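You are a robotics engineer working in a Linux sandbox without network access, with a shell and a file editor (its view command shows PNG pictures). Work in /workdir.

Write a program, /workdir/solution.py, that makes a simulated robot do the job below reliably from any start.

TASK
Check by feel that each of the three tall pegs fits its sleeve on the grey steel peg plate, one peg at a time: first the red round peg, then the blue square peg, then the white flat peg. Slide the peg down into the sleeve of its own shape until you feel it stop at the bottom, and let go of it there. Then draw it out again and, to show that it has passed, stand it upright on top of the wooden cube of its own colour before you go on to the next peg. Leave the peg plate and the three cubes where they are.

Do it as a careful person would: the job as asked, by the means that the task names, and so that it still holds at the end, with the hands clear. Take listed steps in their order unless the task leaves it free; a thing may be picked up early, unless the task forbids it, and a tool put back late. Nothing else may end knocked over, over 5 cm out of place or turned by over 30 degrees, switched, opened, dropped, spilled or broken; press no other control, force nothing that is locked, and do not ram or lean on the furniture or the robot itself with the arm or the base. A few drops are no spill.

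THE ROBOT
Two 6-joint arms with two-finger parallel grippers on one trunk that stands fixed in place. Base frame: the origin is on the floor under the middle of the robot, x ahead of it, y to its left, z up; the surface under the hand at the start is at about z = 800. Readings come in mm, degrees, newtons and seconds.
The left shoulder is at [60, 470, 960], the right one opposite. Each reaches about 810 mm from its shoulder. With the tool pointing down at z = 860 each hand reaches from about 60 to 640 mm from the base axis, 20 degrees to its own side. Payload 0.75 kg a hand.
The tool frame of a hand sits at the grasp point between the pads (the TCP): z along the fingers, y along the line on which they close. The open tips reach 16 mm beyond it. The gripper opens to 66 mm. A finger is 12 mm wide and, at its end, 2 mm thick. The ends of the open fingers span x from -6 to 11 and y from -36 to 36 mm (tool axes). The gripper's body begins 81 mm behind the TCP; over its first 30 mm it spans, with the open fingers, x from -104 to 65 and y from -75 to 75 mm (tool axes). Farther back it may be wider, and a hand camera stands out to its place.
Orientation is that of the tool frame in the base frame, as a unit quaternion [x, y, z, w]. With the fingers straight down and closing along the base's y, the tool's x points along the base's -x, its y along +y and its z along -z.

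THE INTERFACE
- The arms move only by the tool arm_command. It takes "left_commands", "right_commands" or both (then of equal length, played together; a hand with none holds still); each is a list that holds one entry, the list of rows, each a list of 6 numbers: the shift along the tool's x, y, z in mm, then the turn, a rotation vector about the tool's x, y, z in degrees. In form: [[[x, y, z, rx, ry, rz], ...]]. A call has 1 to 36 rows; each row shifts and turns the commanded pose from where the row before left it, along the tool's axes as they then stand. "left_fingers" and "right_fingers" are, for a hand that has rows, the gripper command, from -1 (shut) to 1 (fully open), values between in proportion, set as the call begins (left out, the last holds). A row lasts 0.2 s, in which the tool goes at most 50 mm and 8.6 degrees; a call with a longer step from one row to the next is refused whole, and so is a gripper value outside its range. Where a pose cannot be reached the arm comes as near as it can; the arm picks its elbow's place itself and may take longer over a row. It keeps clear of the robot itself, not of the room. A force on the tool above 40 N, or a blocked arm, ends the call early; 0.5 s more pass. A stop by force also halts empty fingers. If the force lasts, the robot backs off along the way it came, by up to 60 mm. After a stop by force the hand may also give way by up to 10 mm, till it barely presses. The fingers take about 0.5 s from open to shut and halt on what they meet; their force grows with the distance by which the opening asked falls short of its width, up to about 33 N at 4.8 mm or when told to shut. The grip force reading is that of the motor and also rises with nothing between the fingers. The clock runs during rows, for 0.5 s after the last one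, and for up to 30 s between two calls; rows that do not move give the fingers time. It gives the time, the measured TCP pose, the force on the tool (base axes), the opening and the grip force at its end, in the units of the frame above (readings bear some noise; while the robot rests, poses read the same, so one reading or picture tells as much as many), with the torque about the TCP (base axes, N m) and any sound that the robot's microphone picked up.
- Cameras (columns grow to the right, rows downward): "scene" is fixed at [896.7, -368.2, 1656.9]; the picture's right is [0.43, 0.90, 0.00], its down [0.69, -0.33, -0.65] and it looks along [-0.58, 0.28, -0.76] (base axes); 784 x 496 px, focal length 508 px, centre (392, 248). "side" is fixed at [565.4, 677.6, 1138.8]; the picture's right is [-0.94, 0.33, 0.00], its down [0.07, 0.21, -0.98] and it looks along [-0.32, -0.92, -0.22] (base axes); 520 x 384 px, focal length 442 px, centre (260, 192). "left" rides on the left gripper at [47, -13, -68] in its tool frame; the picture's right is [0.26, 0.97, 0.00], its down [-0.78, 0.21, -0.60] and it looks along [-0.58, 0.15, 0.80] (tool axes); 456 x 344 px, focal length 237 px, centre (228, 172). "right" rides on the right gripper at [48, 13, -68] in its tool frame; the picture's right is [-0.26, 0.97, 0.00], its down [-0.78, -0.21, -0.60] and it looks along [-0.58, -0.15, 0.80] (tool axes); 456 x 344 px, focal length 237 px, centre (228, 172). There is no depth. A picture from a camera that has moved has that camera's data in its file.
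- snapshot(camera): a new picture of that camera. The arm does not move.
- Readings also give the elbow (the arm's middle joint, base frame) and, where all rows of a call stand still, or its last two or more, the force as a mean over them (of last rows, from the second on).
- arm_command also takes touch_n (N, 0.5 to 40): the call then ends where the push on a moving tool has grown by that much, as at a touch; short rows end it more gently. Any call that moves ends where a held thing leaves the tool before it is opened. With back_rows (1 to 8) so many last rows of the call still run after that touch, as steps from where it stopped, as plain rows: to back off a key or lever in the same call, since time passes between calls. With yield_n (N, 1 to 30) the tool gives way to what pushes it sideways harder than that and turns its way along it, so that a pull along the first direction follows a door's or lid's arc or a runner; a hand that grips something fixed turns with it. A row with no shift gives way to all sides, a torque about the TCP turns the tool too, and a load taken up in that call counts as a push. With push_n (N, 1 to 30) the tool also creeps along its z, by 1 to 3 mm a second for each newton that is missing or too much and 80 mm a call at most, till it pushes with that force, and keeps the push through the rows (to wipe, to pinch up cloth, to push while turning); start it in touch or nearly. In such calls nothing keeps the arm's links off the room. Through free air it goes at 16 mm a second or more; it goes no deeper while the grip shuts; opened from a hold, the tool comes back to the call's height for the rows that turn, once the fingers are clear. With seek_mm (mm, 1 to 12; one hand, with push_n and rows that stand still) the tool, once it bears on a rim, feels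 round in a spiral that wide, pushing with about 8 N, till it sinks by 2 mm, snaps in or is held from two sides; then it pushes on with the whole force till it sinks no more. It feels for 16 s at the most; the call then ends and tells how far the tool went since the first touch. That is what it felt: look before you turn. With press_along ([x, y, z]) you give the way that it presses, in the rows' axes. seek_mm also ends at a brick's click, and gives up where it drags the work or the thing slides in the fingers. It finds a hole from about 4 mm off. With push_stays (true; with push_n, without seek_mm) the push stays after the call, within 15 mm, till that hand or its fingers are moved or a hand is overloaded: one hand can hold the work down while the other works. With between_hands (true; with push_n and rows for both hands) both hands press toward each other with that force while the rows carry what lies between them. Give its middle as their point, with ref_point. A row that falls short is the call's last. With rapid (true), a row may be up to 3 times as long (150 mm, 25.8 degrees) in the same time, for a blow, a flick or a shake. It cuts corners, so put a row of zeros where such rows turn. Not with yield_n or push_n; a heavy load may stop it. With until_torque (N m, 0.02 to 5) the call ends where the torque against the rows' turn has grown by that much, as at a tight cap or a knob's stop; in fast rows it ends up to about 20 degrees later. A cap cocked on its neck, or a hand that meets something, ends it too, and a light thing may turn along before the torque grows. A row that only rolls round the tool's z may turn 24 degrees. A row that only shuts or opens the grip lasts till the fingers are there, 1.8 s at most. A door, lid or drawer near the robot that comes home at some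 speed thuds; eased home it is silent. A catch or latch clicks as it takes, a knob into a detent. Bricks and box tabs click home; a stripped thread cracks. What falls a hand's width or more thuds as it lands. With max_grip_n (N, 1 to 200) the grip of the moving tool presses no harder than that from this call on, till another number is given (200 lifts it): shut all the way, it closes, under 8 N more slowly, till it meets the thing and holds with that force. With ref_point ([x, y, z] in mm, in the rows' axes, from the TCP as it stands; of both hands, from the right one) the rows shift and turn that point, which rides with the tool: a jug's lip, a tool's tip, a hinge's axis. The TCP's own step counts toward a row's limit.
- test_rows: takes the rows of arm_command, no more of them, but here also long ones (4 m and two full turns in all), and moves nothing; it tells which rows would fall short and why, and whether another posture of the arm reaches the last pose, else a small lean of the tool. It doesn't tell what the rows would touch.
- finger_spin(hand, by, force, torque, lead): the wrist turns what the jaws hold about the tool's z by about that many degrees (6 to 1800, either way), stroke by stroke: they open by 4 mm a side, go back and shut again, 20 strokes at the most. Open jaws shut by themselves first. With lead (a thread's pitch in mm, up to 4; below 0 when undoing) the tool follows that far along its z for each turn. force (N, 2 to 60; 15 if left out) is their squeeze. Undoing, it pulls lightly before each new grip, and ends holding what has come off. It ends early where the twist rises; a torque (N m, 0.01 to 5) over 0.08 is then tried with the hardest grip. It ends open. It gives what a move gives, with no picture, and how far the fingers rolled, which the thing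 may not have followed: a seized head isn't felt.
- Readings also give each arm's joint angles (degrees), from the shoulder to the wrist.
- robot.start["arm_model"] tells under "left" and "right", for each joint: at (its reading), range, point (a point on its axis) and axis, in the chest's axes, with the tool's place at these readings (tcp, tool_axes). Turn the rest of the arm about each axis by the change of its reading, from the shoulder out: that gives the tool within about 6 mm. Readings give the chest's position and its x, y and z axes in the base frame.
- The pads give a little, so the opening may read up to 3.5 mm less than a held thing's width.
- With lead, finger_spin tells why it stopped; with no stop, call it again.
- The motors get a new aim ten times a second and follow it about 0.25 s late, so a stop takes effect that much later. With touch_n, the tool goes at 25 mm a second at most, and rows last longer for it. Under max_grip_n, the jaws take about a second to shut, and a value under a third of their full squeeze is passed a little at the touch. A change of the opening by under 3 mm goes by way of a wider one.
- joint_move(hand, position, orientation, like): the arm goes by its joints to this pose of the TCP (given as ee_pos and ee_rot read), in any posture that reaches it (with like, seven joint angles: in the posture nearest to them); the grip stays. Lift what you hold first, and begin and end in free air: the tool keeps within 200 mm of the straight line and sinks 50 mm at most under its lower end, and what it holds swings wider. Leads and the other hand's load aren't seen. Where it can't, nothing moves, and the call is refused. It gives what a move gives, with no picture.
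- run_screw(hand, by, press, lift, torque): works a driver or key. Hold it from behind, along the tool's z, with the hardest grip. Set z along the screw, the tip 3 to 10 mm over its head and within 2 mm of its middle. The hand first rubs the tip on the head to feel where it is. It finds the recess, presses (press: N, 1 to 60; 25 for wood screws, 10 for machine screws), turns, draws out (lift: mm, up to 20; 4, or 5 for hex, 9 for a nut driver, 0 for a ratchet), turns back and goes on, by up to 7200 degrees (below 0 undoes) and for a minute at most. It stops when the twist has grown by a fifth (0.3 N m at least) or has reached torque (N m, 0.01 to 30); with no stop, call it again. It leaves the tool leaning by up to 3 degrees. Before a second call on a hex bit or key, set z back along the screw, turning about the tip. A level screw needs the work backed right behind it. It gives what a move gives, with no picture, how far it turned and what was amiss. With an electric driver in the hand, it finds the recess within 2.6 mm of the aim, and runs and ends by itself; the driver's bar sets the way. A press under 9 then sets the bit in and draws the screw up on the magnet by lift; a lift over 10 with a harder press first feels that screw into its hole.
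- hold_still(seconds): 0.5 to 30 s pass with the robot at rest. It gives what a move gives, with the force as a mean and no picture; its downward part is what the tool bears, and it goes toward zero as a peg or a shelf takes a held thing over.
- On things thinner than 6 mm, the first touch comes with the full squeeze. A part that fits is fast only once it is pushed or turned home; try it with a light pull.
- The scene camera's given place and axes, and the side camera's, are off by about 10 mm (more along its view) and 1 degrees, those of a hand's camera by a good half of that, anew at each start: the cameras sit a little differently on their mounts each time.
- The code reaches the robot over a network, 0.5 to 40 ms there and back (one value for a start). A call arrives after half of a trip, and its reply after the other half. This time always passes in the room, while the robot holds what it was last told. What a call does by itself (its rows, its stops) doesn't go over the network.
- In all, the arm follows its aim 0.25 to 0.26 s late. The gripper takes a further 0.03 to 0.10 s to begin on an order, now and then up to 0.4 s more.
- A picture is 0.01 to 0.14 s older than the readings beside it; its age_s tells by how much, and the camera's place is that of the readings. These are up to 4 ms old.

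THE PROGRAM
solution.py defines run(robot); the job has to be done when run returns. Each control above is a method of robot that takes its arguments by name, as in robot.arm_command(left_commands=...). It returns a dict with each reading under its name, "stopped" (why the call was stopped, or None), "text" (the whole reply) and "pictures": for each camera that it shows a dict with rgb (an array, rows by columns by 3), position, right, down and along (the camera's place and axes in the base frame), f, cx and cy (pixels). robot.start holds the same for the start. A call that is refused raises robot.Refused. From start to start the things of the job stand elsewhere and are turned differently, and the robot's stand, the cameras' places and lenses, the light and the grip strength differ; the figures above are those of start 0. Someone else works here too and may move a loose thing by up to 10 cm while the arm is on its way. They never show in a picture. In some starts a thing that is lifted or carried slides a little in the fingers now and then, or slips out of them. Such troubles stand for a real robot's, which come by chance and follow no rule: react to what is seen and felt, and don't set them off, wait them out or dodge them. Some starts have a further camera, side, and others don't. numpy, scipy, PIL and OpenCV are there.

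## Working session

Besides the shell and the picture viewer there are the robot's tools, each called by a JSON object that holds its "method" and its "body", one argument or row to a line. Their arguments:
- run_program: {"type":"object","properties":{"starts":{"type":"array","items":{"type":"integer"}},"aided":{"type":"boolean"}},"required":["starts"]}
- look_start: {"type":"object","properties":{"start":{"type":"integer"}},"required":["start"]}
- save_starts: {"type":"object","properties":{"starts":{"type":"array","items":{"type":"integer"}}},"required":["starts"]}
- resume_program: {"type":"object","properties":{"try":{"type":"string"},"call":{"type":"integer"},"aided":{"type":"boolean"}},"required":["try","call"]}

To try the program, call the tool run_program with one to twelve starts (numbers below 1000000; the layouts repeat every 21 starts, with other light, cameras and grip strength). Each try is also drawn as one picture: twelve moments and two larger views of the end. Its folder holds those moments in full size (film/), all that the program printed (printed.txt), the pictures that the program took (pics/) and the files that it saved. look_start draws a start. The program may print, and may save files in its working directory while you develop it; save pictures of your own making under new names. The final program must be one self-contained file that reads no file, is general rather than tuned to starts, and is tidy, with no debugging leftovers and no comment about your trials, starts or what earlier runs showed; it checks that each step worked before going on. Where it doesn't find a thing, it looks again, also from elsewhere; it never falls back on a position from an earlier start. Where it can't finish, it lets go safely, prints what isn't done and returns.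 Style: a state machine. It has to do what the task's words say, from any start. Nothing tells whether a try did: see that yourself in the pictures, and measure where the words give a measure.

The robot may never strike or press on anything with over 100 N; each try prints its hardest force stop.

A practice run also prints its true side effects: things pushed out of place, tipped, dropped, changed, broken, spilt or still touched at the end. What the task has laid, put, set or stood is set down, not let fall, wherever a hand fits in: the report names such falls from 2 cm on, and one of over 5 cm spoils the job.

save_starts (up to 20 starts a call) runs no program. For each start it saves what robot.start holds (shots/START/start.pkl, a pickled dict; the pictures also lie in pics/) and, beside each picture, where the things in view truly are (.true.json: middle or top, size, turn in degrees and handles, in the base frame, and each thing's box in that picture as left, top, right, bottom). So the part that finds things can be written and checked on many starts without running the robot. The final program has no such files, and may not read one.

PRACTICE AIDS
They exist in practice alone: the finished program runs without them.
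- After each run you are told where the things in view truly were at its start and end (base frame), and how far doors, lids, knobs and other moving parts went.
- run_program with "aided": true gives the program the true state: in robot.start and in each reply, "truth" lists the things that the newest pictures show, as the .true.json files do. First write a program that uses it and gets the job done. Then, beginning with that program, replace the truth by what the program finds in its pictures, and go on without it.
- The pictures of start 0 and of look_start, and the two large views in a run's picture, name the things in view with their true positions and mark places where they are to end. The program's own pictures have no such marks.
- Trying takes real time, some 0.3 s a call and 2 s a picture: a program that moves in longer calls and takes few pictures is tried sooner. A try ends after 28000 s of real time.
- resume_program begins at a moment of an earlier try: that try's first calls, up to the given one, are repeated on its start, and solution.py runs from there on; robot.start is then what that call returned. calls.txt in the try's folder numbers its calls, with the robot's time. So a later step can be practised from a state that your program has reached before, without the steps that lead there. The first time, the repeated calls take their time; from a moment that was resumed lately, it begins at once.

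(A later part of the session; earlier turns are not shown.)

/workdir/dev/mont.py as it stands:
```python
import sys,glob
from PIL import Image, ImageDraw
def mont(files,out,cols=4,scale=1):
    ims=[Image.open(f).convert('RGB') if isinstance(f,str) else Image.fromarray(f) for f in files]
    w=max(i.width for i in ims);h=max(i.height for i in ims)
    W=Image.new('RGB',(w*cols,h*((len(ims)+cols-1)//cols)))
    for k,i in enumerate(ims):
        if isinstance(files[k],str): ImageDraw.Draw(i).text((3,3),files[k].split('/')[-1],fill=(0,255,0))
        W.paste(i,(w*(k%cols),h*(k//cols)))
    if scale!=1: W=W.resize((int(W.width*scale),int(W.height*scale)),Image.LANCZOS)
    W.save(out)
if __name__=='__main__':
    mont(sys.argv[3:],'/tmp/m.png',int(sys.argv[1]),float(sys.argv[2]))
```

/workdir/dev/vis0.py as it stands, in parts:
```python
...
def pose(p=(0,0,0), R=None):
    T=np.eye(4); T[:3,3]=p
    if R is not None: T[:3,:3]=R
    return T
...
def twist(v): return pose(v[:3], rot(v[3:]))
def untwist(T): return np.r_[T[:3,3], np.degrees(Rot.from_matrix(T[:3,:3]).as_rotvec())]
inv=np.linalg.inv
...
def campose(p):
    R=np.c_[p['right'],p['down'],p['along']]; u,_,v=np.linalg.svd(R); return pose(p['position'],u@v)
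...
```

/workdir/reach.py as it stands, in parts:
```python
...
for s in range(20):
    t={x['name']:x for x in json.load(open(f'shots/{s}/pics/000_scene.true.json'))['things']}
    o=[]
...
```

{"method": "run_program", "body": {
  "starts": [1,11,16,7],
  "aided": true
}}

```text
start 1: the program ran to its end; ended at 166 s after 123 calls; force stops 2, the hardest at 40 N; side effects: none; picture: runs/003_start1/film.png
truly, at the start (base frame, mm): red round peg middle [266.0, 243.0, 837.0], turned -16.0 degrees; round sleeve top [260.0, 21.0, 813.0], turned 0.0 degrees; red wooden block middle [498.0, 296.0, 822.0], turned -26.0 degrees; blue square peg middle [272.0, -246.0, 837.0], turned -82.0 degrees; square sleeve top [330.0, 21.0, 813.0], turned 0.0 degrees; blue wooden block middle [581.0, 46.0, 822.0], turned -78.0 degrees; white flat peg middle [443.0, -151.0, 837.0], turned 107.0 degrees; flat sleeve top [400.0, 21.0, 813.0], turned 0.0 degrees; white wooden block middle [513.0, -17.0, 822.0], turned 83.0 degrees; peg plate middle [330.0, 21.0, 819.0], turned 0.0 degrees
truly, at the end (base frame, mm): red round peg middle [266.0, 243.0, 837.0], turned -16.0 degrees; round sleeve top [260.0, 21.0, 813.0], turned 0.0 degrees; red wooden block middle [498.0, 296.0, 822.0], turned -26.0 degrees; blue square peg middle [272.0, -246.0, 837.0], turned -82.0 degrees; square sleeve top [330.0, 21.0, 813.0], turned 0.0 degrees; blue wooden block middle [581.0, 46.0, 822.0], turned -78.0 degrees; white flat peg middle [443.0, -151.0, 837.0], turned 107.0 degrees; flat sleeve top [400.0, 21.0, 813.0], turned 0.0 degrees; white wooden block middle [513.0, -17.0, 822.0], turned 83.0 degrees; peg plate middle [330.0, 21.0, 819.0], turned 0.0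 degrees
truly, parts that move: upper clamp knob turns from 0 (shut) to 180 (open) degrees: 0 at the start, 0 to 0 on the way, 0 at the end
and): the force on the tool passed its limit at 40 N (the readings are from after the stop); the commanded pose is now the measured one []
clock: 152.9
left_ee_pos: [297.9, 480.5, 1076.4]
left_ee_rot: [0.0, 1.0, -0.006, 0.001]
left_force: [5.0, -0.2, 4.1]
left_ft_torque: [0.0, 0.29, 0.02]
left_width: 66.1
left_finger_force: 0.1
left_joint angles: [-3.2, -22.9, 0.0, 109.7, 0.7, 93.1, -3.1]
left_elbow: [-2.1, 467.1, 1259.8]
right_ee_pos: [355.3, 17.6, 875.0]
right_ee_rot: [0.869, 0.478, -0.073, -0.11]
right_force: [-10.5, -14.2, -3.0]
right_ft_torque: [0.41, -0.2, -0.07]
right_width: 66.1
right_finger_force: 0.1
right_joint angles: [53.6, 53.4, 0.0, 41.0, 15.0, 87.9, 175.1]
right_elbow: [224.1, -247.0, 1090.9]
right hand out of reach, approached as far as the arm can: row 1 (row 1: joint 6 at its end (1 is at the shoulder); short by 11.0 mm and 6.0 degrees)
right joints allow a turn about the tool's z of: [0.0, -350.0]
chest position: [0.2, 0.1, 960.0]
chest axes: [[1.0, 0.0, 0.0], [0.0, 1.0, 0.0], [0.0, 0.0, 1.0]]
stops so far: 2, the hardest at 40 N
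stopped in row 1 (right hand): the force on the tool passed its limit at 40 N (the readings are from after the stop); the commanded pose is now the measured one
right d454 [ 61.    7.3  94.2   2.7  66.8 -13. ] t 153.7 cmd [261.9 -88.5 994.9] err [  92.3  105.2 -125.1] [ 13.5 -22.4 160.8] F [16.4, 23.5, 2.1] w 66.1 0.1 None []
 t 154.4 cmd [ 300. -400.  930.] err [ 53.8 417.  -62.6] [ -38.9   -5.6 -135.3] F [16.7, 24.3, 0.9] w 66.1 0.1 None []
f 1 t 155.8 cmd [ 300. -400.  930.] err [ 53.8 416.8 -62.7] [ -38.9   -5.6 -135.3] F [16.9, 21.5, 1.0] w 66.1 0.1 None []
f 0.6 t 157.3 cmd [ 300. -400.  930.] err [ 54.2 416.6 -62.3] [ -39.    -5.6 -135.6] F [-0.2, 0.9, -3.4] w 52.8 0.1 None []
f 0.25 t 158.9 cmd [ 300. -400.  930.] err [ 54.4 416.6 -61.9] [ -39.    -5.6 -135.6] F [-0.2, 0.8, -2.8] w 40.9 0.1 None []
f -0.25 t 160.4 cmd [ 300. -400.  930.] err [ 54.5 416.6 -61.5] [ -39.    -5.6 -135.6] F [0.2, 0.8, -2.5] w 24.8 0.0 None []
f -0.55 t 162.0 cmd [ 300. -400.  930.] err [ 54.7 416.7 -61.2] [ -39.    -5.6 -135.6] F [4.1, 4.2, -1.3] w 15.0 0.1 None []
f -1 t 163.5 cmd [ 300. -400.  930.] err [ 54.7 416.8 -60.9] [ -38.8   -5.6 -135.6] F [4.0, 5.0, -2.3] w 0.0 17.7 None []
f 1 t 165.3 cmd [ 300. -400.  930.] err [ 54.8 416.8 -60.7] [ -38.8   -5.6 -135.6] F [2.7, 3.8, -1.6] w 65.5 0.0 None []
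 t 166.0 cmd [ 300. -480. 1080.] err [  54.8  496.9 -210.7] [ -10.5   15.9 -122.3] F [-2.8, -2.8, -3.3] w 65.5 0.1 None []

start 11: the program ran to its end; ended at 162 s after 123 calls; force stops 0; side effects: none; picture: runs/003_start11/film.png
truly, at the start (base frame, mm): red round peg middle [260.0, 151.0, 837.0], turned 119.0 degrees; round sleeve top [325.0, 0.0, 813.0], turned 0.0 degrees; red wooden block middle [630.0, 194.0, 822.0], turned -61.0 degrees; blue square peg middle [397.0, -222.0, 837.0], turned -180.0 degrees; square sleeve top [395.0, 0.0, 813.0], turned 0.0 degrees; blue wooden block middle [602.0, 12.0, 822.0], turned 24.0 degrees; white flat peg middle [559.0, -251.0, 837.0], turned 22.0 degrees; flat sleeve top [465.0, 0.0, 813.0], turned 0.0 degrees; white wooden block middle [411.0, -103.0, 822.0], turned -63.0 degrees; peg plate middle [395.0, 0.0, 819.0], turned 0.0 degrees
truly, at the end (base frame, mm): red round peg middle [260.0, 151.0, 837.0], turned 119.0 degrees; round sleeve top [325.0, 0.0, 813.0], turned 0.0 degrees; red wooden block middle [630.0, 194.0, 822.0], turned -61.0 degrees; blue square peg middle [397.0, -222.0, 837.0], turned -180.0 degrees; square sleeve top [395.0, 0.0, 813.0], turned 0.0 degrees; blue wooden block middle [602.0, 12.0, 822.0], turned 24.0 degrees; white flat peg middle [559.0, -251.0, 837.0], turned 22.0 degrees; flat sleeve top [465.0, 0.0, 813.0], turned 0.0 degrees; white wooden block middle [411.0, -103.0, 822.0], turned -63.0 degrees
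truly, parts that move: upper clamp knob turns from 0 (shut) to 180 (open) degrees: 0 at the start, 0 to 0 on the way, 0 at the end
.9 -13.1] t 122.4 cmd [378.4 -53.6 937.2] err [ 0.2  0.8 -8.9] [-0.8  0.9  0.2] F [10.0, 13.3, 0.2] w 65.9 0.0 None []
right d586 [ 41.2  40.7  40.8  10.7  97.7 -85. ] t 125.4 cmd [442.  -86.8 996.5] err [-1.3  0.1  3. ] [ 0.1  0.3 -0.1] F [-24.2, -21.0, -10.4] w 65.9 0.0 None []
right d474 [57.9 22.6 88.1 -7.1 52.  21.5] t 128.9 cmd [347.4 -47.6 918.5] err [  0.6   0.1 -11.7] [-1.4  0.7 -0.1] F [11.3, 16.0, -1.3] w 65.9 0.0 None []
right d547 [59.  28.5 62.  -0.3 88.7 19.3] t 130.4 cmd [317.7 -43.8 993.3] err [-0.1 -2.   3.2] [ 0.1 -0.2 -0.1] F [-12.1, -20.7, -7.2] w 65.9 0.0 None []
right d500 [ 49.   22.3  79.9   7.9  69.6 -43.9] t 133.0 cmd [362.7 -82.4 955.9] err [  0.1  -0.7 -12.7] [-1.3  0.9 -0.1] F [15.9, 17.8, 1.1] w 65.9 0.1 None []
right d532 [ 49.9  27.   68.5   4.4  80.3 -46.4] t 134.3 cmd [371.8 -75.7 973.2] err [-0.5 -2.   2.2] [ 0.4  0.1 -0.5] F [-14.3, -17.4, -5.9] w 65.9 0.1 None []
right d579 [ 46.9  44.3  45.3  21.8  86.3 100.3] t 139.7 cmd [393.   -6.  950.5] err [1.  1.3 2.6] [ 0.1 -0.3  0.4] F [7.5, 8.7, 6.6] w 65.9 0.3 None []
right d582 [ 55.2  40.4  43.2  -3.  100.3 -36.8] t 142.0 cmd [367.2 -45.2 984.1] err [ 14.4  21.3 -26. ] [ -5.6  13.  -86.3] F [1.9, 0.8, 0.4] w 65.9 0.1 None []
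right d593 [ 48.2  44.7  35.   22.   96.5 101.4] t 146.7 cmd [377.3  -3.5 999.7] err [ 47.8 -28.6 -48.3] [ -6.   12.5 -79.9] F [16.6, 16.7, 0.1] w 65.9 0.1 None []
 t 150.0 cmd [ 300. -400.  930.] err [-282.3  379.3   37.7] [ -4.5  10.8 -80.5] F [2.1, 13.9, -0.3] w 65.9 0.0 None []
f 1 t 151.4 cmd [ 300. -400.  930.] err [-283.8  378.8   37.5] [ -4.4  10.6 -80.1] F [2.7, 10.5, -1.5] w 65.9 0.0 None []
f 0.6 t 152.7 cmd [ 300. -400.  930.] err [-283.9  378.7   37.5] [ -4.4  10.6 -80.1] F [1.2, 12.3, 0.3] w 52.9 0.0 None []
f 0.25 t 154.2 cmd [ 300. -400.  930.] err [-283.9  378.5   37.5] [ -4.4  10.6 -80.1] F [-0.1, 10.9, -1.5] w 41.0 0.0 None []
f -0.25 t 155.7 cmd [ 300. -400.  930.] err [-283.9  378.4   37.6] [ -4.4  10.6 -80. ] F [0.5, 10.4, -1.3] w 24.8 0.1 None []
f -0.55 t 157.1 cmd [ 300. -400.  930.] err [-283.9  378.3   37.8] [ -4.2  10.6 -80. ] F [-0.1, 6.3, -1.9] w 15.1 0.1 None []
f -1 t 158.6 cmd [ 300. -400.  930.] err [-283.9  378.4   38. ] [ -4.2  10.6 -80. ] F [0.4, 5.2, -2.1] w 0.0 25.6 None []
f 1 t 160.3 cmd [ 300. -400.  930.] err [-283.9  378.6   38.3] [ -4.2  10.6 -80. ] F [-0.1, 5.7, -2.4] w 65.9 0.0 None []
 t 162.1 cmd [ 300. -480. 1080.] err [-326.4  436.    33.4] [ -0.9  15.1 -76.7] F [2.8, -18.2, -11.6] w 65.9 0.0 None []

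start 16: the program ran to its end; ended at 140 s after 123 calls; force stops 0; side effects: none; picture: runs/003_start16/film.png
truly, at the start (base frame, mm): red round peg middle [340.0, 205.0, 837.0], turned 87.0 degrees; round sleeve top [260.0, 2.0, 813.0], turned 0.0 degrees; red wooden block middle [401.0, 157.0, 822.0], turned 33.0 degrees; blue square peg middle [314.0, -119.0, 837.0], turned 40.0 degrees; square sleeve top [330.0, 2.0, 813.0], turned 0.0 degrees; blue wooden block middle [381.0, 85.0, 822.0], turned -3.0 degrees; white flat peg middle [424.0, -112.0, 837.0], turned -139.0 degrees; flat sleeve top [400.0, 2.0, 813.0], turned 0.0 degrees; white wooden block middle [537.0, -138.0, 822.0], turned 29.0 degrees; peg plate middle [330.0, 2.0, 819.0], turned 0.0 degrees
truly, at the end (base frame, mm): red round peg middle [340.0, 205.0, 837.0], turned 87.0 degrees; round sleeve top [260.0, 2.0, 813.0], turned 0.0 degrees; red wooden block middle [401.0, 157.0, 822.0], turned 33.0 degrees; blue square peg middle [316.0, -134.0, 837.0], turned 40.0 degrees; square sleeve top [330.0, 2.0, 813.0], turned 0.0 degrees; blue wooden block middle [381.0, 85.0, 822.0], turned -3.0 degrees; white flat peg middle [424.0, -112.0, 837.0], turned -139.0 degrees; flat sleeve top [400.0, 2.0, 813.0], turned 0.0 degrees; white wooden block middle [537.0, -138.0, 822.0], turned 29.0 degrees; peg plate middle [330.0, 2.0, 819.0], turned 0.0 degrees
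truly, parts that move: upper clamp knob turns from 0 (shut) to 180 (open) degrees: 0 at the start, 0 to 0 on the way, 0 at the end
[ 295.6  -99.5 1001.2] err [67.9 29.9 -9.7] [  1.4 -37.2 107. ] F [-8.0, -6.9, -1.6] w 66.0 0.0 None []
right d573 [ 63.6  43.   49.2 -10.1  92.2 -66.3] t 109.0 cmd [328.1  -8.4 931.3] err [-32.9 -25.3 -23.8] [  1.3 -37.5 107. ] F [-2.0, 0.9, 5.1] w 66.0 0.0 None []
right d592 [ 58.6  49.   35.8  -8.7  98.6 -69.4] t 110.3 cmd [373.2 -14.  942. ] err [-94.3  14.  -14. ] [  0.8 -37.1 107.3] F [-3.4, -14.1, -0.2] w 66.0 0.1 None []
right d584 [58.  48.4 42.   6.2 96.7 41.2] t 114.5 cmd [327.8  -1.6 915.7] err [-37.2 -28.6 -28.2] [  1. -37. 108.] F [-5.9, -12.0, 0.3] w 66.0 0.2 None []
right d538 [ 75.   34.6  66.  -20.   78.   88.1] t 116.9 cmd [259.3  16.1 929.6] err [  38.5 -114.1  -67.8] [  1.1 -35.7 107.6] F [6.3, 9.8, -6.9] w 66.0 0.0 None []
right d501 [ 70.5  26.7  79.6 -12.4  67.   62.4] t 118.7 cmd [264.6 -11.7 923.1] err [ 59.  -73.8 -44.8] [  1.  -37.3 107.3] F [-8.8, -8.7, 1.3] w 66.0 0.1 None []
right d487 [ 46.9  15.6  84.3   9.6  71.3 -47.8] t 122.0 cmd [ 354.4 -109.4  986.5] err [ 0.5 97.3 13.6] [  1.1 -36.8 106.9] F [-7.4, -10.8, -3.2] w 66.0 0.1 None []
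right d590 [ 67.6  40.3  37.7 -17.5 102.9 -89. ] t 123.6 cmd [ 315.6   -4.4 1022. ] err [  0.9 -39.  -45.8] [ 10.6 -12.5  77.9] F [9.3, 12.9, 0.8] w 66.0 0.0 None []
right d583 [ 52.   37.   42.5   1.2 100.4 -83.9] t 125.4 cmd [ 379.4  -55.2 1018.9] err [ -4.7  63.2 -13.9] [ 10.7 -14.5  78.6] F [-15.4, -19.7, -7.3] w 66.0 0.0 None []
 t 127.5 cmd [ 300. -400.  930.] err [199.9 364.9  39.8] [ 21.9 -11.7 151.2] F [-0.3, 0.8, 4.6] w 66.0 0.1 None []
f 1 t 128.8 cmd [ 300. -400.  930.] err [199.9 364.4  37.7] [ 22.2 -11.4 151.1] F [0.1, 0.3, 3.7] w 66.0 0.0 None []
f 0.6 t 130.4 cmd [ 300. -400.  930.] err [200.2 364.4  33.5] [ 22.4 -10.9 150.9] F [-6.4, -5.7, -1.2] w 53.1 0.0 None []
f 0.25 t 131.9 cmd [ 300. -400.  930.] err [200.6 363.7  34.1] [ 22.6 -11.  150.8] F [-5.7, -5.1, 0.5] w 41.1 0.0 None []
f -0.25 t 133.5 cmd [ 300. -400.  930.] err [201.1 363.5  33.9] [ 22.4 -11.  150.6] F [-5.7, -6.1, 0.4] w 24.9 0.1 None []
f -0.55 t 135.1 cmd [ 300. -400.  930.] err [201.  363.8  33.9] [ 22.4 -11.  150.5] F [-4.4, -4.7, 1.7] w 15.0 0.0 None []
f -1 t 136.6 cmd [ 300. -400.  930.] err [200.4 362.8  19.9] [ 23.5  -9.2 150.3] F [4.7, 5.4, -0.5] w 0.0 22.9 None []
f 1 t 139.0 cmd [ 300. -400.  930.] err [200.6 362.3  27. ] [ 23.  -10.  150.3] F [-5.1, -5.7, 0.9] w 66.0 0.1 None []
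 t 139.8 cmd [ 300. -480. 1080.] err [ 200.9  443.5 -120.2] [-14.7 -12.8 168.9] F [-4.9, -4.5, 0.7] w 66.0 0.1 None []

start 7: the program ran to its end; ended at 166 s after 123 calls; force stops 1, the hardest at 40 N; side effects: none; picture: runs/003_start7/film.png
truly, at the start (base frame, mm): red round peg middle [344.0, 96.0, 837.0], turned -15.0 degrees; round sleeve top [310.0, -38.0, 813.0], turned 0.0 degrees; red wooden block middle [660.0, 105.0, 822.0], turned 178.0 degrees; blue square peg middle [379.0, -174.0, 837.0], turned 3.0 degrees; square sleeve top [380.0, -38.0, 813.0], turned 0.0 degrees; blue wooden block middle [626.0, -78.0, 822.0], turned -124.0 degrees; white flat peg middle [440.0, -221.0, 837.0], turned 116.0 degrees; flat sleeve top [450.0, -38.0, 813.0], turned 0.0 degrees; white wooden block middle [589.0, -219.0, 822.0], turned 125.0 degrees; peg plate middle [380.0, -38.0, 819.0], turned 0.0 degrees
truly, at the end (base frame, mm): red round peg middle [344.0, 96.0, 837.0], turned -15.0 degrees; round sleeve top [310.0, -38.0, 813.0], turned 0.0 degrees; red wooden block middle [660.0, 105.0, 822.0], turned 178.0 degrees; blue square peg middle [379.0, -174.0, 837.0], turned 3.0 degrees; square sleeve top [380.0, -38.0, 813.0], turned 0.0 degrees; blue wooden block middle [626.0, -78.0, 822.0], turned -124.0 degrees; white flat peg middle [491.0, -301.0, 837.0], turned 123.0 degrees; flat sleeve top [450.0, -38.0, 813.0], turned 0.0 degrees; white wooden block middle [589.0, -219.0, 822.0], turned 125.0 degrees; peg plate middle [380.0, -38.0, 819.0], turned 0.0 degrees
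truly, parts that move: upper clamp knob turns from 0 (shut) to 180 (open) degrees: 0 at the start, 0 to 0 on the way, 0 at the end
5 cmd [ 279.    19.4 1002.7] err [  79.  -235.1  -53.8] [ 15.  -17.7 110. ] F [15.8, 6.9, -0.6] w 66.1 0.1 None []
right d542 [ 68.2  36.2  64.5 -23.   78.3  89.7] t 127.3 cmd [326.6  -9.6 927.3] err [  38.  -132.1  -22.1] [ 14.4 -18.3 109.9] F [-12.1, -7.5, 2.3] w 66.1 0.1 None []
right d554 [ 50.   33.4  58.9  -1.7  89.3 -44.9] t 131.6 cmd [391.4 -83.7 965.6] err [20.1 11.2  4.9] [ 14.2 -18.8 109.7] F [-16.0, -15.6, -4.6] w 66.1 0.3 None []
right d585 [ 70.4  41.2  41.7 -11.8  99.2  99.3] t 136.3 cmd [276.9  17.6 988.2] err [  82.7 -229.8  -54. ] [ 15.  -17.7 110.6] F [15.9, 8.0, -2.1] w 66.1 0.0 None []
right d505 [ 48.4  24.8  78.2   2.7  70.4 -21.6] t 140.2 cmd [382.4 -93.9 941.5] err [41.1 25.2  2. ] [ 14.1 -18.7 109.6] F [-19.2, -16.6, -4.2] w 66.1 0.0 None []
right d596 [ 57.7  45.2  32.1 -17.8 104.1 -87.8] t 141.9 cmd [ 399.1  -44.8 1005.1] err [  5.3 -30.1 -50.3] [22.5  5.2 71.2] F [19.1, 15.6, 1.0] w 66.1 0.0 None []
right d554 [53.4 38.6 59.1  1.2 83.9 36.3] t 146.4 cmd [370.2 -45.8 917.7] err [  1.5 -33.8 -30.2] [22.   2.8 72.2] F [-7.9, -6.7, 1.3] w 66.1 0.0 None []
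right d567 [  61.2   34.3   52.7  -20.9   88.5 -102.1] t 150.6 cmd [ 379.1  -37.4 1003.8] err [  5.4 -51.1 -63.9] [23.4 12.1 46.1] F [15.7, 15.0, -0.8] w 66.1 0.0 None []
 t 154.4 cmd [ 300. -400.  930.] err [ 191.9  159.2 -106.6] [31.4 -0.2 91.8] F [19.1, 8.9, 4.8] w 65.5 0.1 stopped in row 17 (right hand): the force on the tool passed its limit at 40 N (the readings are from after the stop); the commanded pose is now the measured one []
f 1 t 155.7 cmd [ 300. -400.  930.] err [ 191.7  159.  -106.6] [31.5 -0.3 92. ] F [11.4, 4.8, 3.2] w 65.8 0.0 None []
f 0.6 t 157.2 cmd [ 300. -400.  930.] err [ 191.1  159.6 -107.2] [31.5 -0.3 92.1] F [12.7, 5.9, 1.0] w 52.8 0.0 None []
f 0.25 t 158.7 cmd [ 300. -400.  930.] err [ 190.4  159.8 -108.5] [31.8 -0.3 92.3] F [12.6, 6.7, 1.0] w 41.8 0.1 None []
f -0.25 t 160.2 cmd [ 300. -400.  930.] err [ 190.   160.3 -108.6] [31.7 -0.2 92.3] F [4.4, 2.3, -0.1] w 24.6 0.1 None []
f -0.55 t 161.7 cmd [ 300. -400.  930.] err [ 189.7  160.5 -108.6] [31.8 -0.3 92.3] F [8.4, 4.2, 0.3] w 14.8 0.0 None []
f -1 t 163.2 cmd [ 300. -400.  930.] err [ 189.6  160.4 -108.6] [31.8 -0.1 92.3] F [3.8, 2.2, -0.9] w 0.0 25.9 None []
f 1 t 165.0 cmd [ 300. -400.  930.] err [ 188.   159.7 -106.4] [32.   0.4 92.3] F [-4.2, -2.1, 1.9] w 65.5 0.0 None []
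 t 166.4 cmd [ 300. -480. 1080.] err [ 268.7  218.  -185.8] [ 22.6   2.9 102.4] F [-14.0, -4.0, 0.6] w 65.8 0.1 None []
```

```bash
cd /workdir && cat > /tmp/a.py <<'E'
import sys; sys.path.insert(0,'dev')
from vis0 import *
from mont import mont
L=pickle.load(open('runs/003_start16/log.pkl','rb'))
S=[l for l in L if l[0]=='snap' and l[1]=='left']
for l in S[:22:3]:
    d=l[3];h='left'
    print(untwist(inv(pose(d[h+'_ee_pos'],Rot.from_quat(d[h+'_ee_rot']).as_matrix()))@campose(l[2]['pictures'][h])))
o=[]
for l in S[22:28]:
    p=l[2]['pictures']['left']; im=(255*(p['rgb']/255.)**.55).astype(np.uint8); o.append(im); print(l[3]['left_width'])
mont(o,'/tmp/m.png',3,1.3)
E
python3 /tmp/a.py; grep -h "^left d" runs/003_start1/printed.txt | cut -c1-170 | head -8
```

```text
[ 47.13 -12.54 -68.32 -31.07 -23.85  72.4 ]
[ 47.29 -12.64 -68.04 -31.19 -23.88  72.41]
[ 47.84 -12.94 -68.54 -31.26 -23.85  72.4 ]
[ 47.68 -13.05 -68.58 -31.32 -24.03  72.31]
[ 47.48 -12.77 -68.24 -31.31 -24.03  72.35]
[ 47.56 -12.53 -68.77 -31.26 -24.03  72.46]
[ 47.42 -12.73 -68.61 -31.23 -24.08  72.41]
[ 47.51 -12.58 -68.29 -31.26 -23.88  72.55]
66.0
53.1
41.1
24.9
15.0
0.0
left d593 [ -74.9   47.4   35.    11.3  103.  -114.8] t 10.5 cmd [236.8 -40.8 964.2] err [0.6 0.1 0.8] [ 0.2 -0.4  0.1] F [-7.0, 29.5, -6.9] w 66.1 0.1 None []
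left d570 [-49.1  36.1  51.  -20.1  89.7 -99. ] t 12.4 cmd [358.   20.7 995.1] err [  0.7  -2.1 -16. ] [ 1.6  0.6 -0. ] F [5.5, -7.7, -2.4] w 66.1 0.0 None []
left d554 [-53.   32.4  59.1   1.7  89.6  58.7] t 18.2 cmd [369.7  68.1 974.2] err [  2.1   0.  -13.9] [1.3 0.9 0.3] F [16.4, -20.5, 3.0] w 66.1 0.1 None []
left d532 [-62.2  30.3  68.2  -0.1  81.6 -52.4] t 22.1 cmd [292.4  28.2 944.5] err [  2.2   0.1 -12.6] [ 1.5  0.4 -0.1] F [6.3, -10.4, -1.3] w 66.1 0.1 None []
left d593 [-66.1  51.4  34.9  20.3 105.4  61.6] t 26.5 cmd [335.7  12.8 936.2] err [ 1.3 -0.6  1.1] [-0.  -0.3  0.4] F [4.1, -9.6, 5.1] w 66.1 0.0 None []
left d567 [-63.8  35.1  52.7  21.   87.7 102. ] t 28.6 cmd [360.8  20.3 996.9] err [  0.7  -2.4 -15.6] [1.8 0.4 0.1] F [11.6, -26.8, 4.9] w 66.1 0.0 None []
left d565 [-56.6  40.4  53.3  -1.8  93.  -15.3] t 33.2 cmd [338.7  35.7 932.7] err [ -0.2  -1.2 -15.7] [ 1.8  0.5 -0.2] F [16.5, -25.1, 1.2] w 66.1 0.0 None []
left d405 [-38.9   8.9 107.4 -28.4  51.3  71. ] t 36.0 cmd [344.6 145.3 935.7] err [ 0.1 -1.9 -6.7] [0.9 0.5 0.1] F [12.4, -11.4, -0.7] w 66.1 0.0 None []
```

View /tmp/m.png

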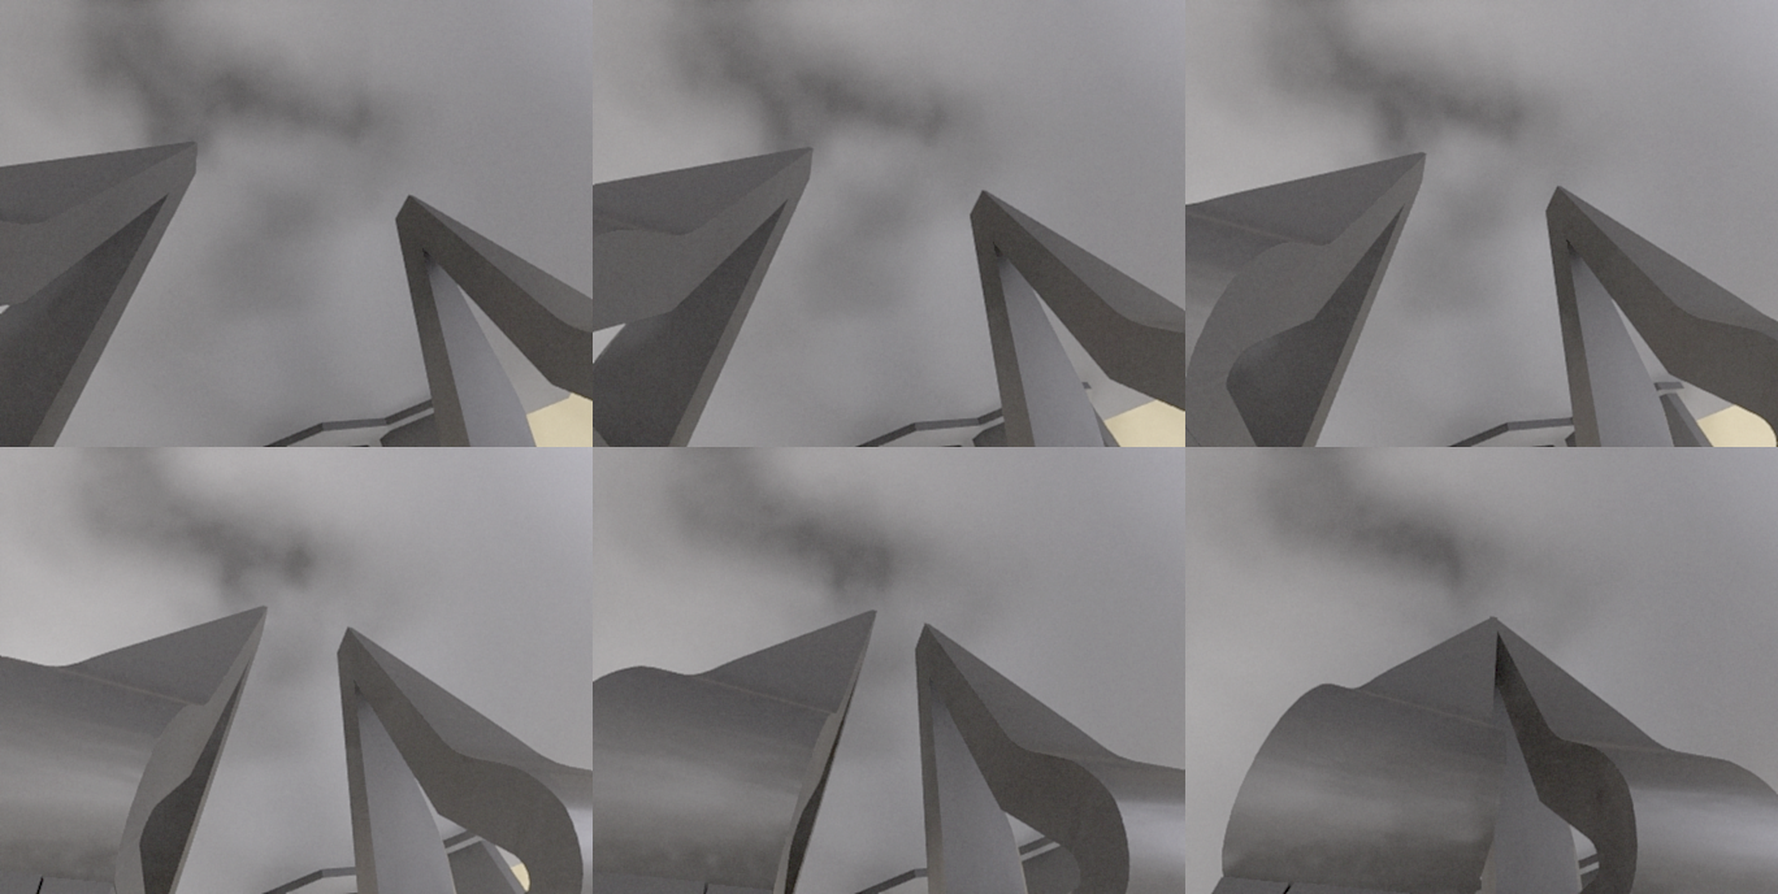

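```bash
cd /workdir && cat > /tmp/a.py <<'E'
import sys; sys.path.insert(0,'dev')
from vis0 import *
from mont import mont
M=twist([47.5,-12.7,-68.4,-31.2,-23.95,72.4])
def bp(u,v,y):
    d=M[:3,:3]@[(u/1.3-228)/237.3,(v/1.3-172)/237.3,1]; return M[:3,3]+d*(y-M[1,3])/d[1]
print(bp(195,143,-33),bp(197,175,-33),bp(55,445,-33),bp(50,220,-33))
print(bp(409,196,33),bp(396,218,33),bp(437,445,33),bp(560,320,33))
print(bp(348,627-447,12.45),bp(338,652-447,12.45),bp(357,892-447,12.45),bp(455,748-447,12.45),bp(540,775-447,12.45),bp(582,850-447,12.45))
o=[]
for h in ('left','right'):
    A=np.array([pickle.load(open(f'shots/{s}/start.pkl','rb'))['pictures'][h]['rgb'].max(2)<50 for s in range(20)])
    o.append(np.dstack([(A.mean(0)*255).astype(np.uint8)]*3))
for r in (1,11,7):
  L=pickle.load(open(f'runs/003_start{r}/log.pkl','rb'))
  for h in ('left','right'):
    S=[l for l in L if l[0]=='snap' and l[1]==h]
    o.append(S[25][2]['pictures'][h]['rgb'])
mont(o,'/tmp/m.png',4,1)
E
python3 /tmp/a.py
```

```text
[  4.73 -33.    20.98] [ -9.89 -33.    27.34] [-12.04 -33.   -51.7 ] [ 22.22 -33.   -41.92]
[ 8.76 33.   11.7 ] [ 0.04 33.   12.01] [-15.11  33.   -45.38] [ 21.24  33.   -41.46]
[10.23 12.45  9.47] [ 1.63 12.45  9.2 ] [ -7.95  12.45 -49.26] [ 24.6   12.45 -45.04] [ 31.27  12.45 -53.11] [ 30.49  12.45 -58.61]
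```

View /tmp/m.png

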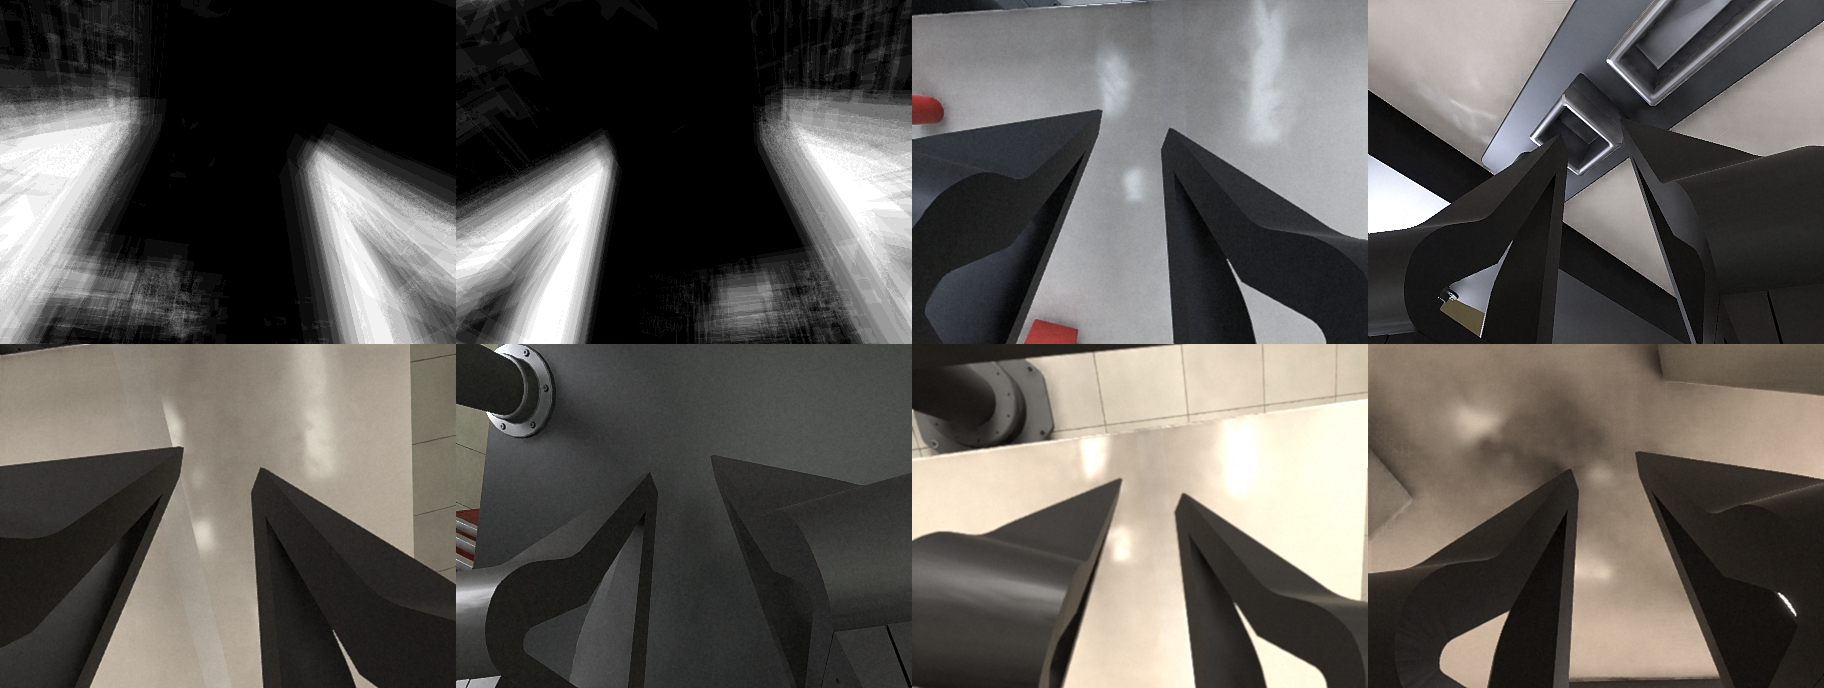

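```bash
cd /workdir && cat > /tmp/a.py <<'E'
import sys; sys.path.insert(0,'dev')
from vis0 import *
from mont import mont
o=[]
for s in range(20):
    d=pickle.load(open(f'shots/{s}/start.pkl','rb')); T={t['name']:t for t in json.load(open(f'shots/{s}/pics/000_scene.true.json'))['things']}
    p=d['pictures']['scene']; im=cv2.GaussianBlur(p['rgb'].astype(np.float32),(0,0),1.2); lg=np.log(im+5)
    ch=np.dstack([lg[...,0]-lg[...,1],lg[...,2]-lg[...,1]])*100
    r=[]
    for n in ('white flat peg','white wooden block'):
        b=T[n]['box']; cx,cy=(b[0]+b[2])//2,(b[1]+b[3])//2
        sub=lambda a: cv2.getRectSubPix(a,(90,90),(cx+.5,cy+.5))
        c=np.dstack([sub(ch[...,k].copy()) for k in (0,1)]); ref=np.median(c.reshape(-1,2),0); c=c-ref
        r+=[np.median(c[40:50,42:48].reshape(-1,2),0), 1.48*np.median(abs(c.reshape(-1,2)),0)]
        if s in (0,2,4,5,6,8,9,13,14,16,17,18):
            o.append(sub(p['rgb'])); o.append(np.dstack([np.clip(90+18*(-c[...,1]-c[...,0]),0,255).astype(np.uint8)]*3))
    for n in ('red round peg','red wooden block','blue square peg','blue wooden block'):
        b=T[n]['box']; r.append((ch[(b[1]+b[3])//2,(b[0]+b[2])//2]-ref).round())
    print(s,ref.round(),*[x.round(1) for x in r])
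mont(o,'/tmp/m.png',12,1.6)
E
python3 /tmp/a.py
```

```text
0 [ 0. -2.] [-0.7 -3.5] [0.3 0.4] [-1.1 -0.5] [1.5 1.2] [ 96. -17.] [73. -2.] [-34.  44.] [-29.  45.]
1 [ 7. -3.] [ 0.5 -6.3] [0.4 0.4] [-2.1  0. ] [0.3 0.5] [ 90. -12.] [74. -3.] [-43.  50.] [-38.  54.]
2 [ 12. -10.] [ 1. -5.] [1.1 1.2] [-2.2 -0.2] [1.4 1.2] [101. -19.] [78. -7.] [-32.  46.] [-30.  49.]
3 [ 8. -8.] [ 1.7 -7.6] [0.5 1.9] [-2.9 -0. ] [0.5 0.6] [ 86. -10.] [69. -2.] [-39.  47.] [-26.  45.]
4 [ 4. -5.] [-1.6  1.5] [0.6 0.7] [-1.8  0.7] [0.5 0.6] [101. -14.] [86. -7.] [-56.  64.] [-42.  57.]
5 [ 7. -9.] [ 1.  -5.2] [0.5 0.8] [-2.3 -0.1] [0.3 0.5] [ 88. -13.] [73. -5.] [-36.  45.] [-33.  52.]
6 [ 5. -5.] [-0.9 -2.7] [1. 1.] [-2.2 -0. ] [0.7 0.6] [ 99. -17.] [78. -5.] [-30.  43.] [-30.  49.]
7 [ 15. -15.] [ 0.2 -4.9] [0.4 0.7] [-2.9 -0.1] [0.3 0.4] [ 92. -15.] [76. -6.] [-35.  47.] [-37.  53.]
8 [ 8. -5.] [-3.9  1.3] [0.7 0.8] [-3.3  0.9] [0.6 0.7] [ 99. -18.] [ 91. -11.] [-56.  59.] [-49.  59.]
9 [ 6. -4.] [ 0.1 -3.7] [0.5 0.4] [-2.4 -0.2] [0.4 0.6] [ 84. -10.] [81. -6.] [-41.  51.] [-35.  51.]
10 [10. -6.] [-0.7 -1.5] [0.4 0.6] [-2.  -0.2] [0.3 0.3] [ 94. -15.] [72. -3.] [-34.  46.] [-31.  51.]
11 [ 3. -7.] [-1.  -0.2] [0.3 0.4] [-1.6 -0.1] [0.5 0.4] [ 88. -14.] [72. -5.] [-32.  42.] [-31.  48.]
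12 [ 3. -7.] [-0.2 -3. ] [0.5 0.7] [-2.   0.1] [1.3 1. ] [ 87. -12.] [77. -4.] [-32.  43.] [-35.  52.]
13 [ 7. -5.] [ 0.7 -4.8] [0.6 0.9] [-0.9 -2.1] [0.9 1.1] [ 87. -11.] [86. -9.] [-49.  55.] [-47.  57.]
14 [-0. -4.] [-2.4  3. ] [0.6 0.7] [-1.6 -0.9] [0.6 0.8] [ 83. -13.] [70. -5.] [-40.  48.] [-31.  51.]
15 [ 2. -3.] [ 0.6 -5.2] [0.6 0.8] [-2.1  0. ] [0.8 0.7] [86. -8.] [74. -5.] [-42.  50.] [-29.  48.]
16 [-5. -1.] [ 1.4 -5.3] [0.7 0.7] [-1.3 -0.2] [1.4 1.4] [ 89. -13.] [81. -5.] [-33.  42.] [-34.  49.]
17 [10. -5.] [-0.1 -2. ] [1.  0.7] [-1.8 -0.7] [0.7 0.8] [ 86. -14.] [ 77. -10.] [-44.  56.] [-37.  53.]
18 [10. -7.] [ 1.3 -4.4] [1.2 0.7] [-9.7  1.6] [1.2 0.8] [ 94. -13.] [74. -8.] [-37.  47.] [-33.  48.]
19 [ 2. -4.] [ 0.9 -7.3] [0.6 0.8] [-0.4 -4.8] [0.6 0.7] [81. -7.] [63. -1.] [-31.  44.] [-34.  49.]
```

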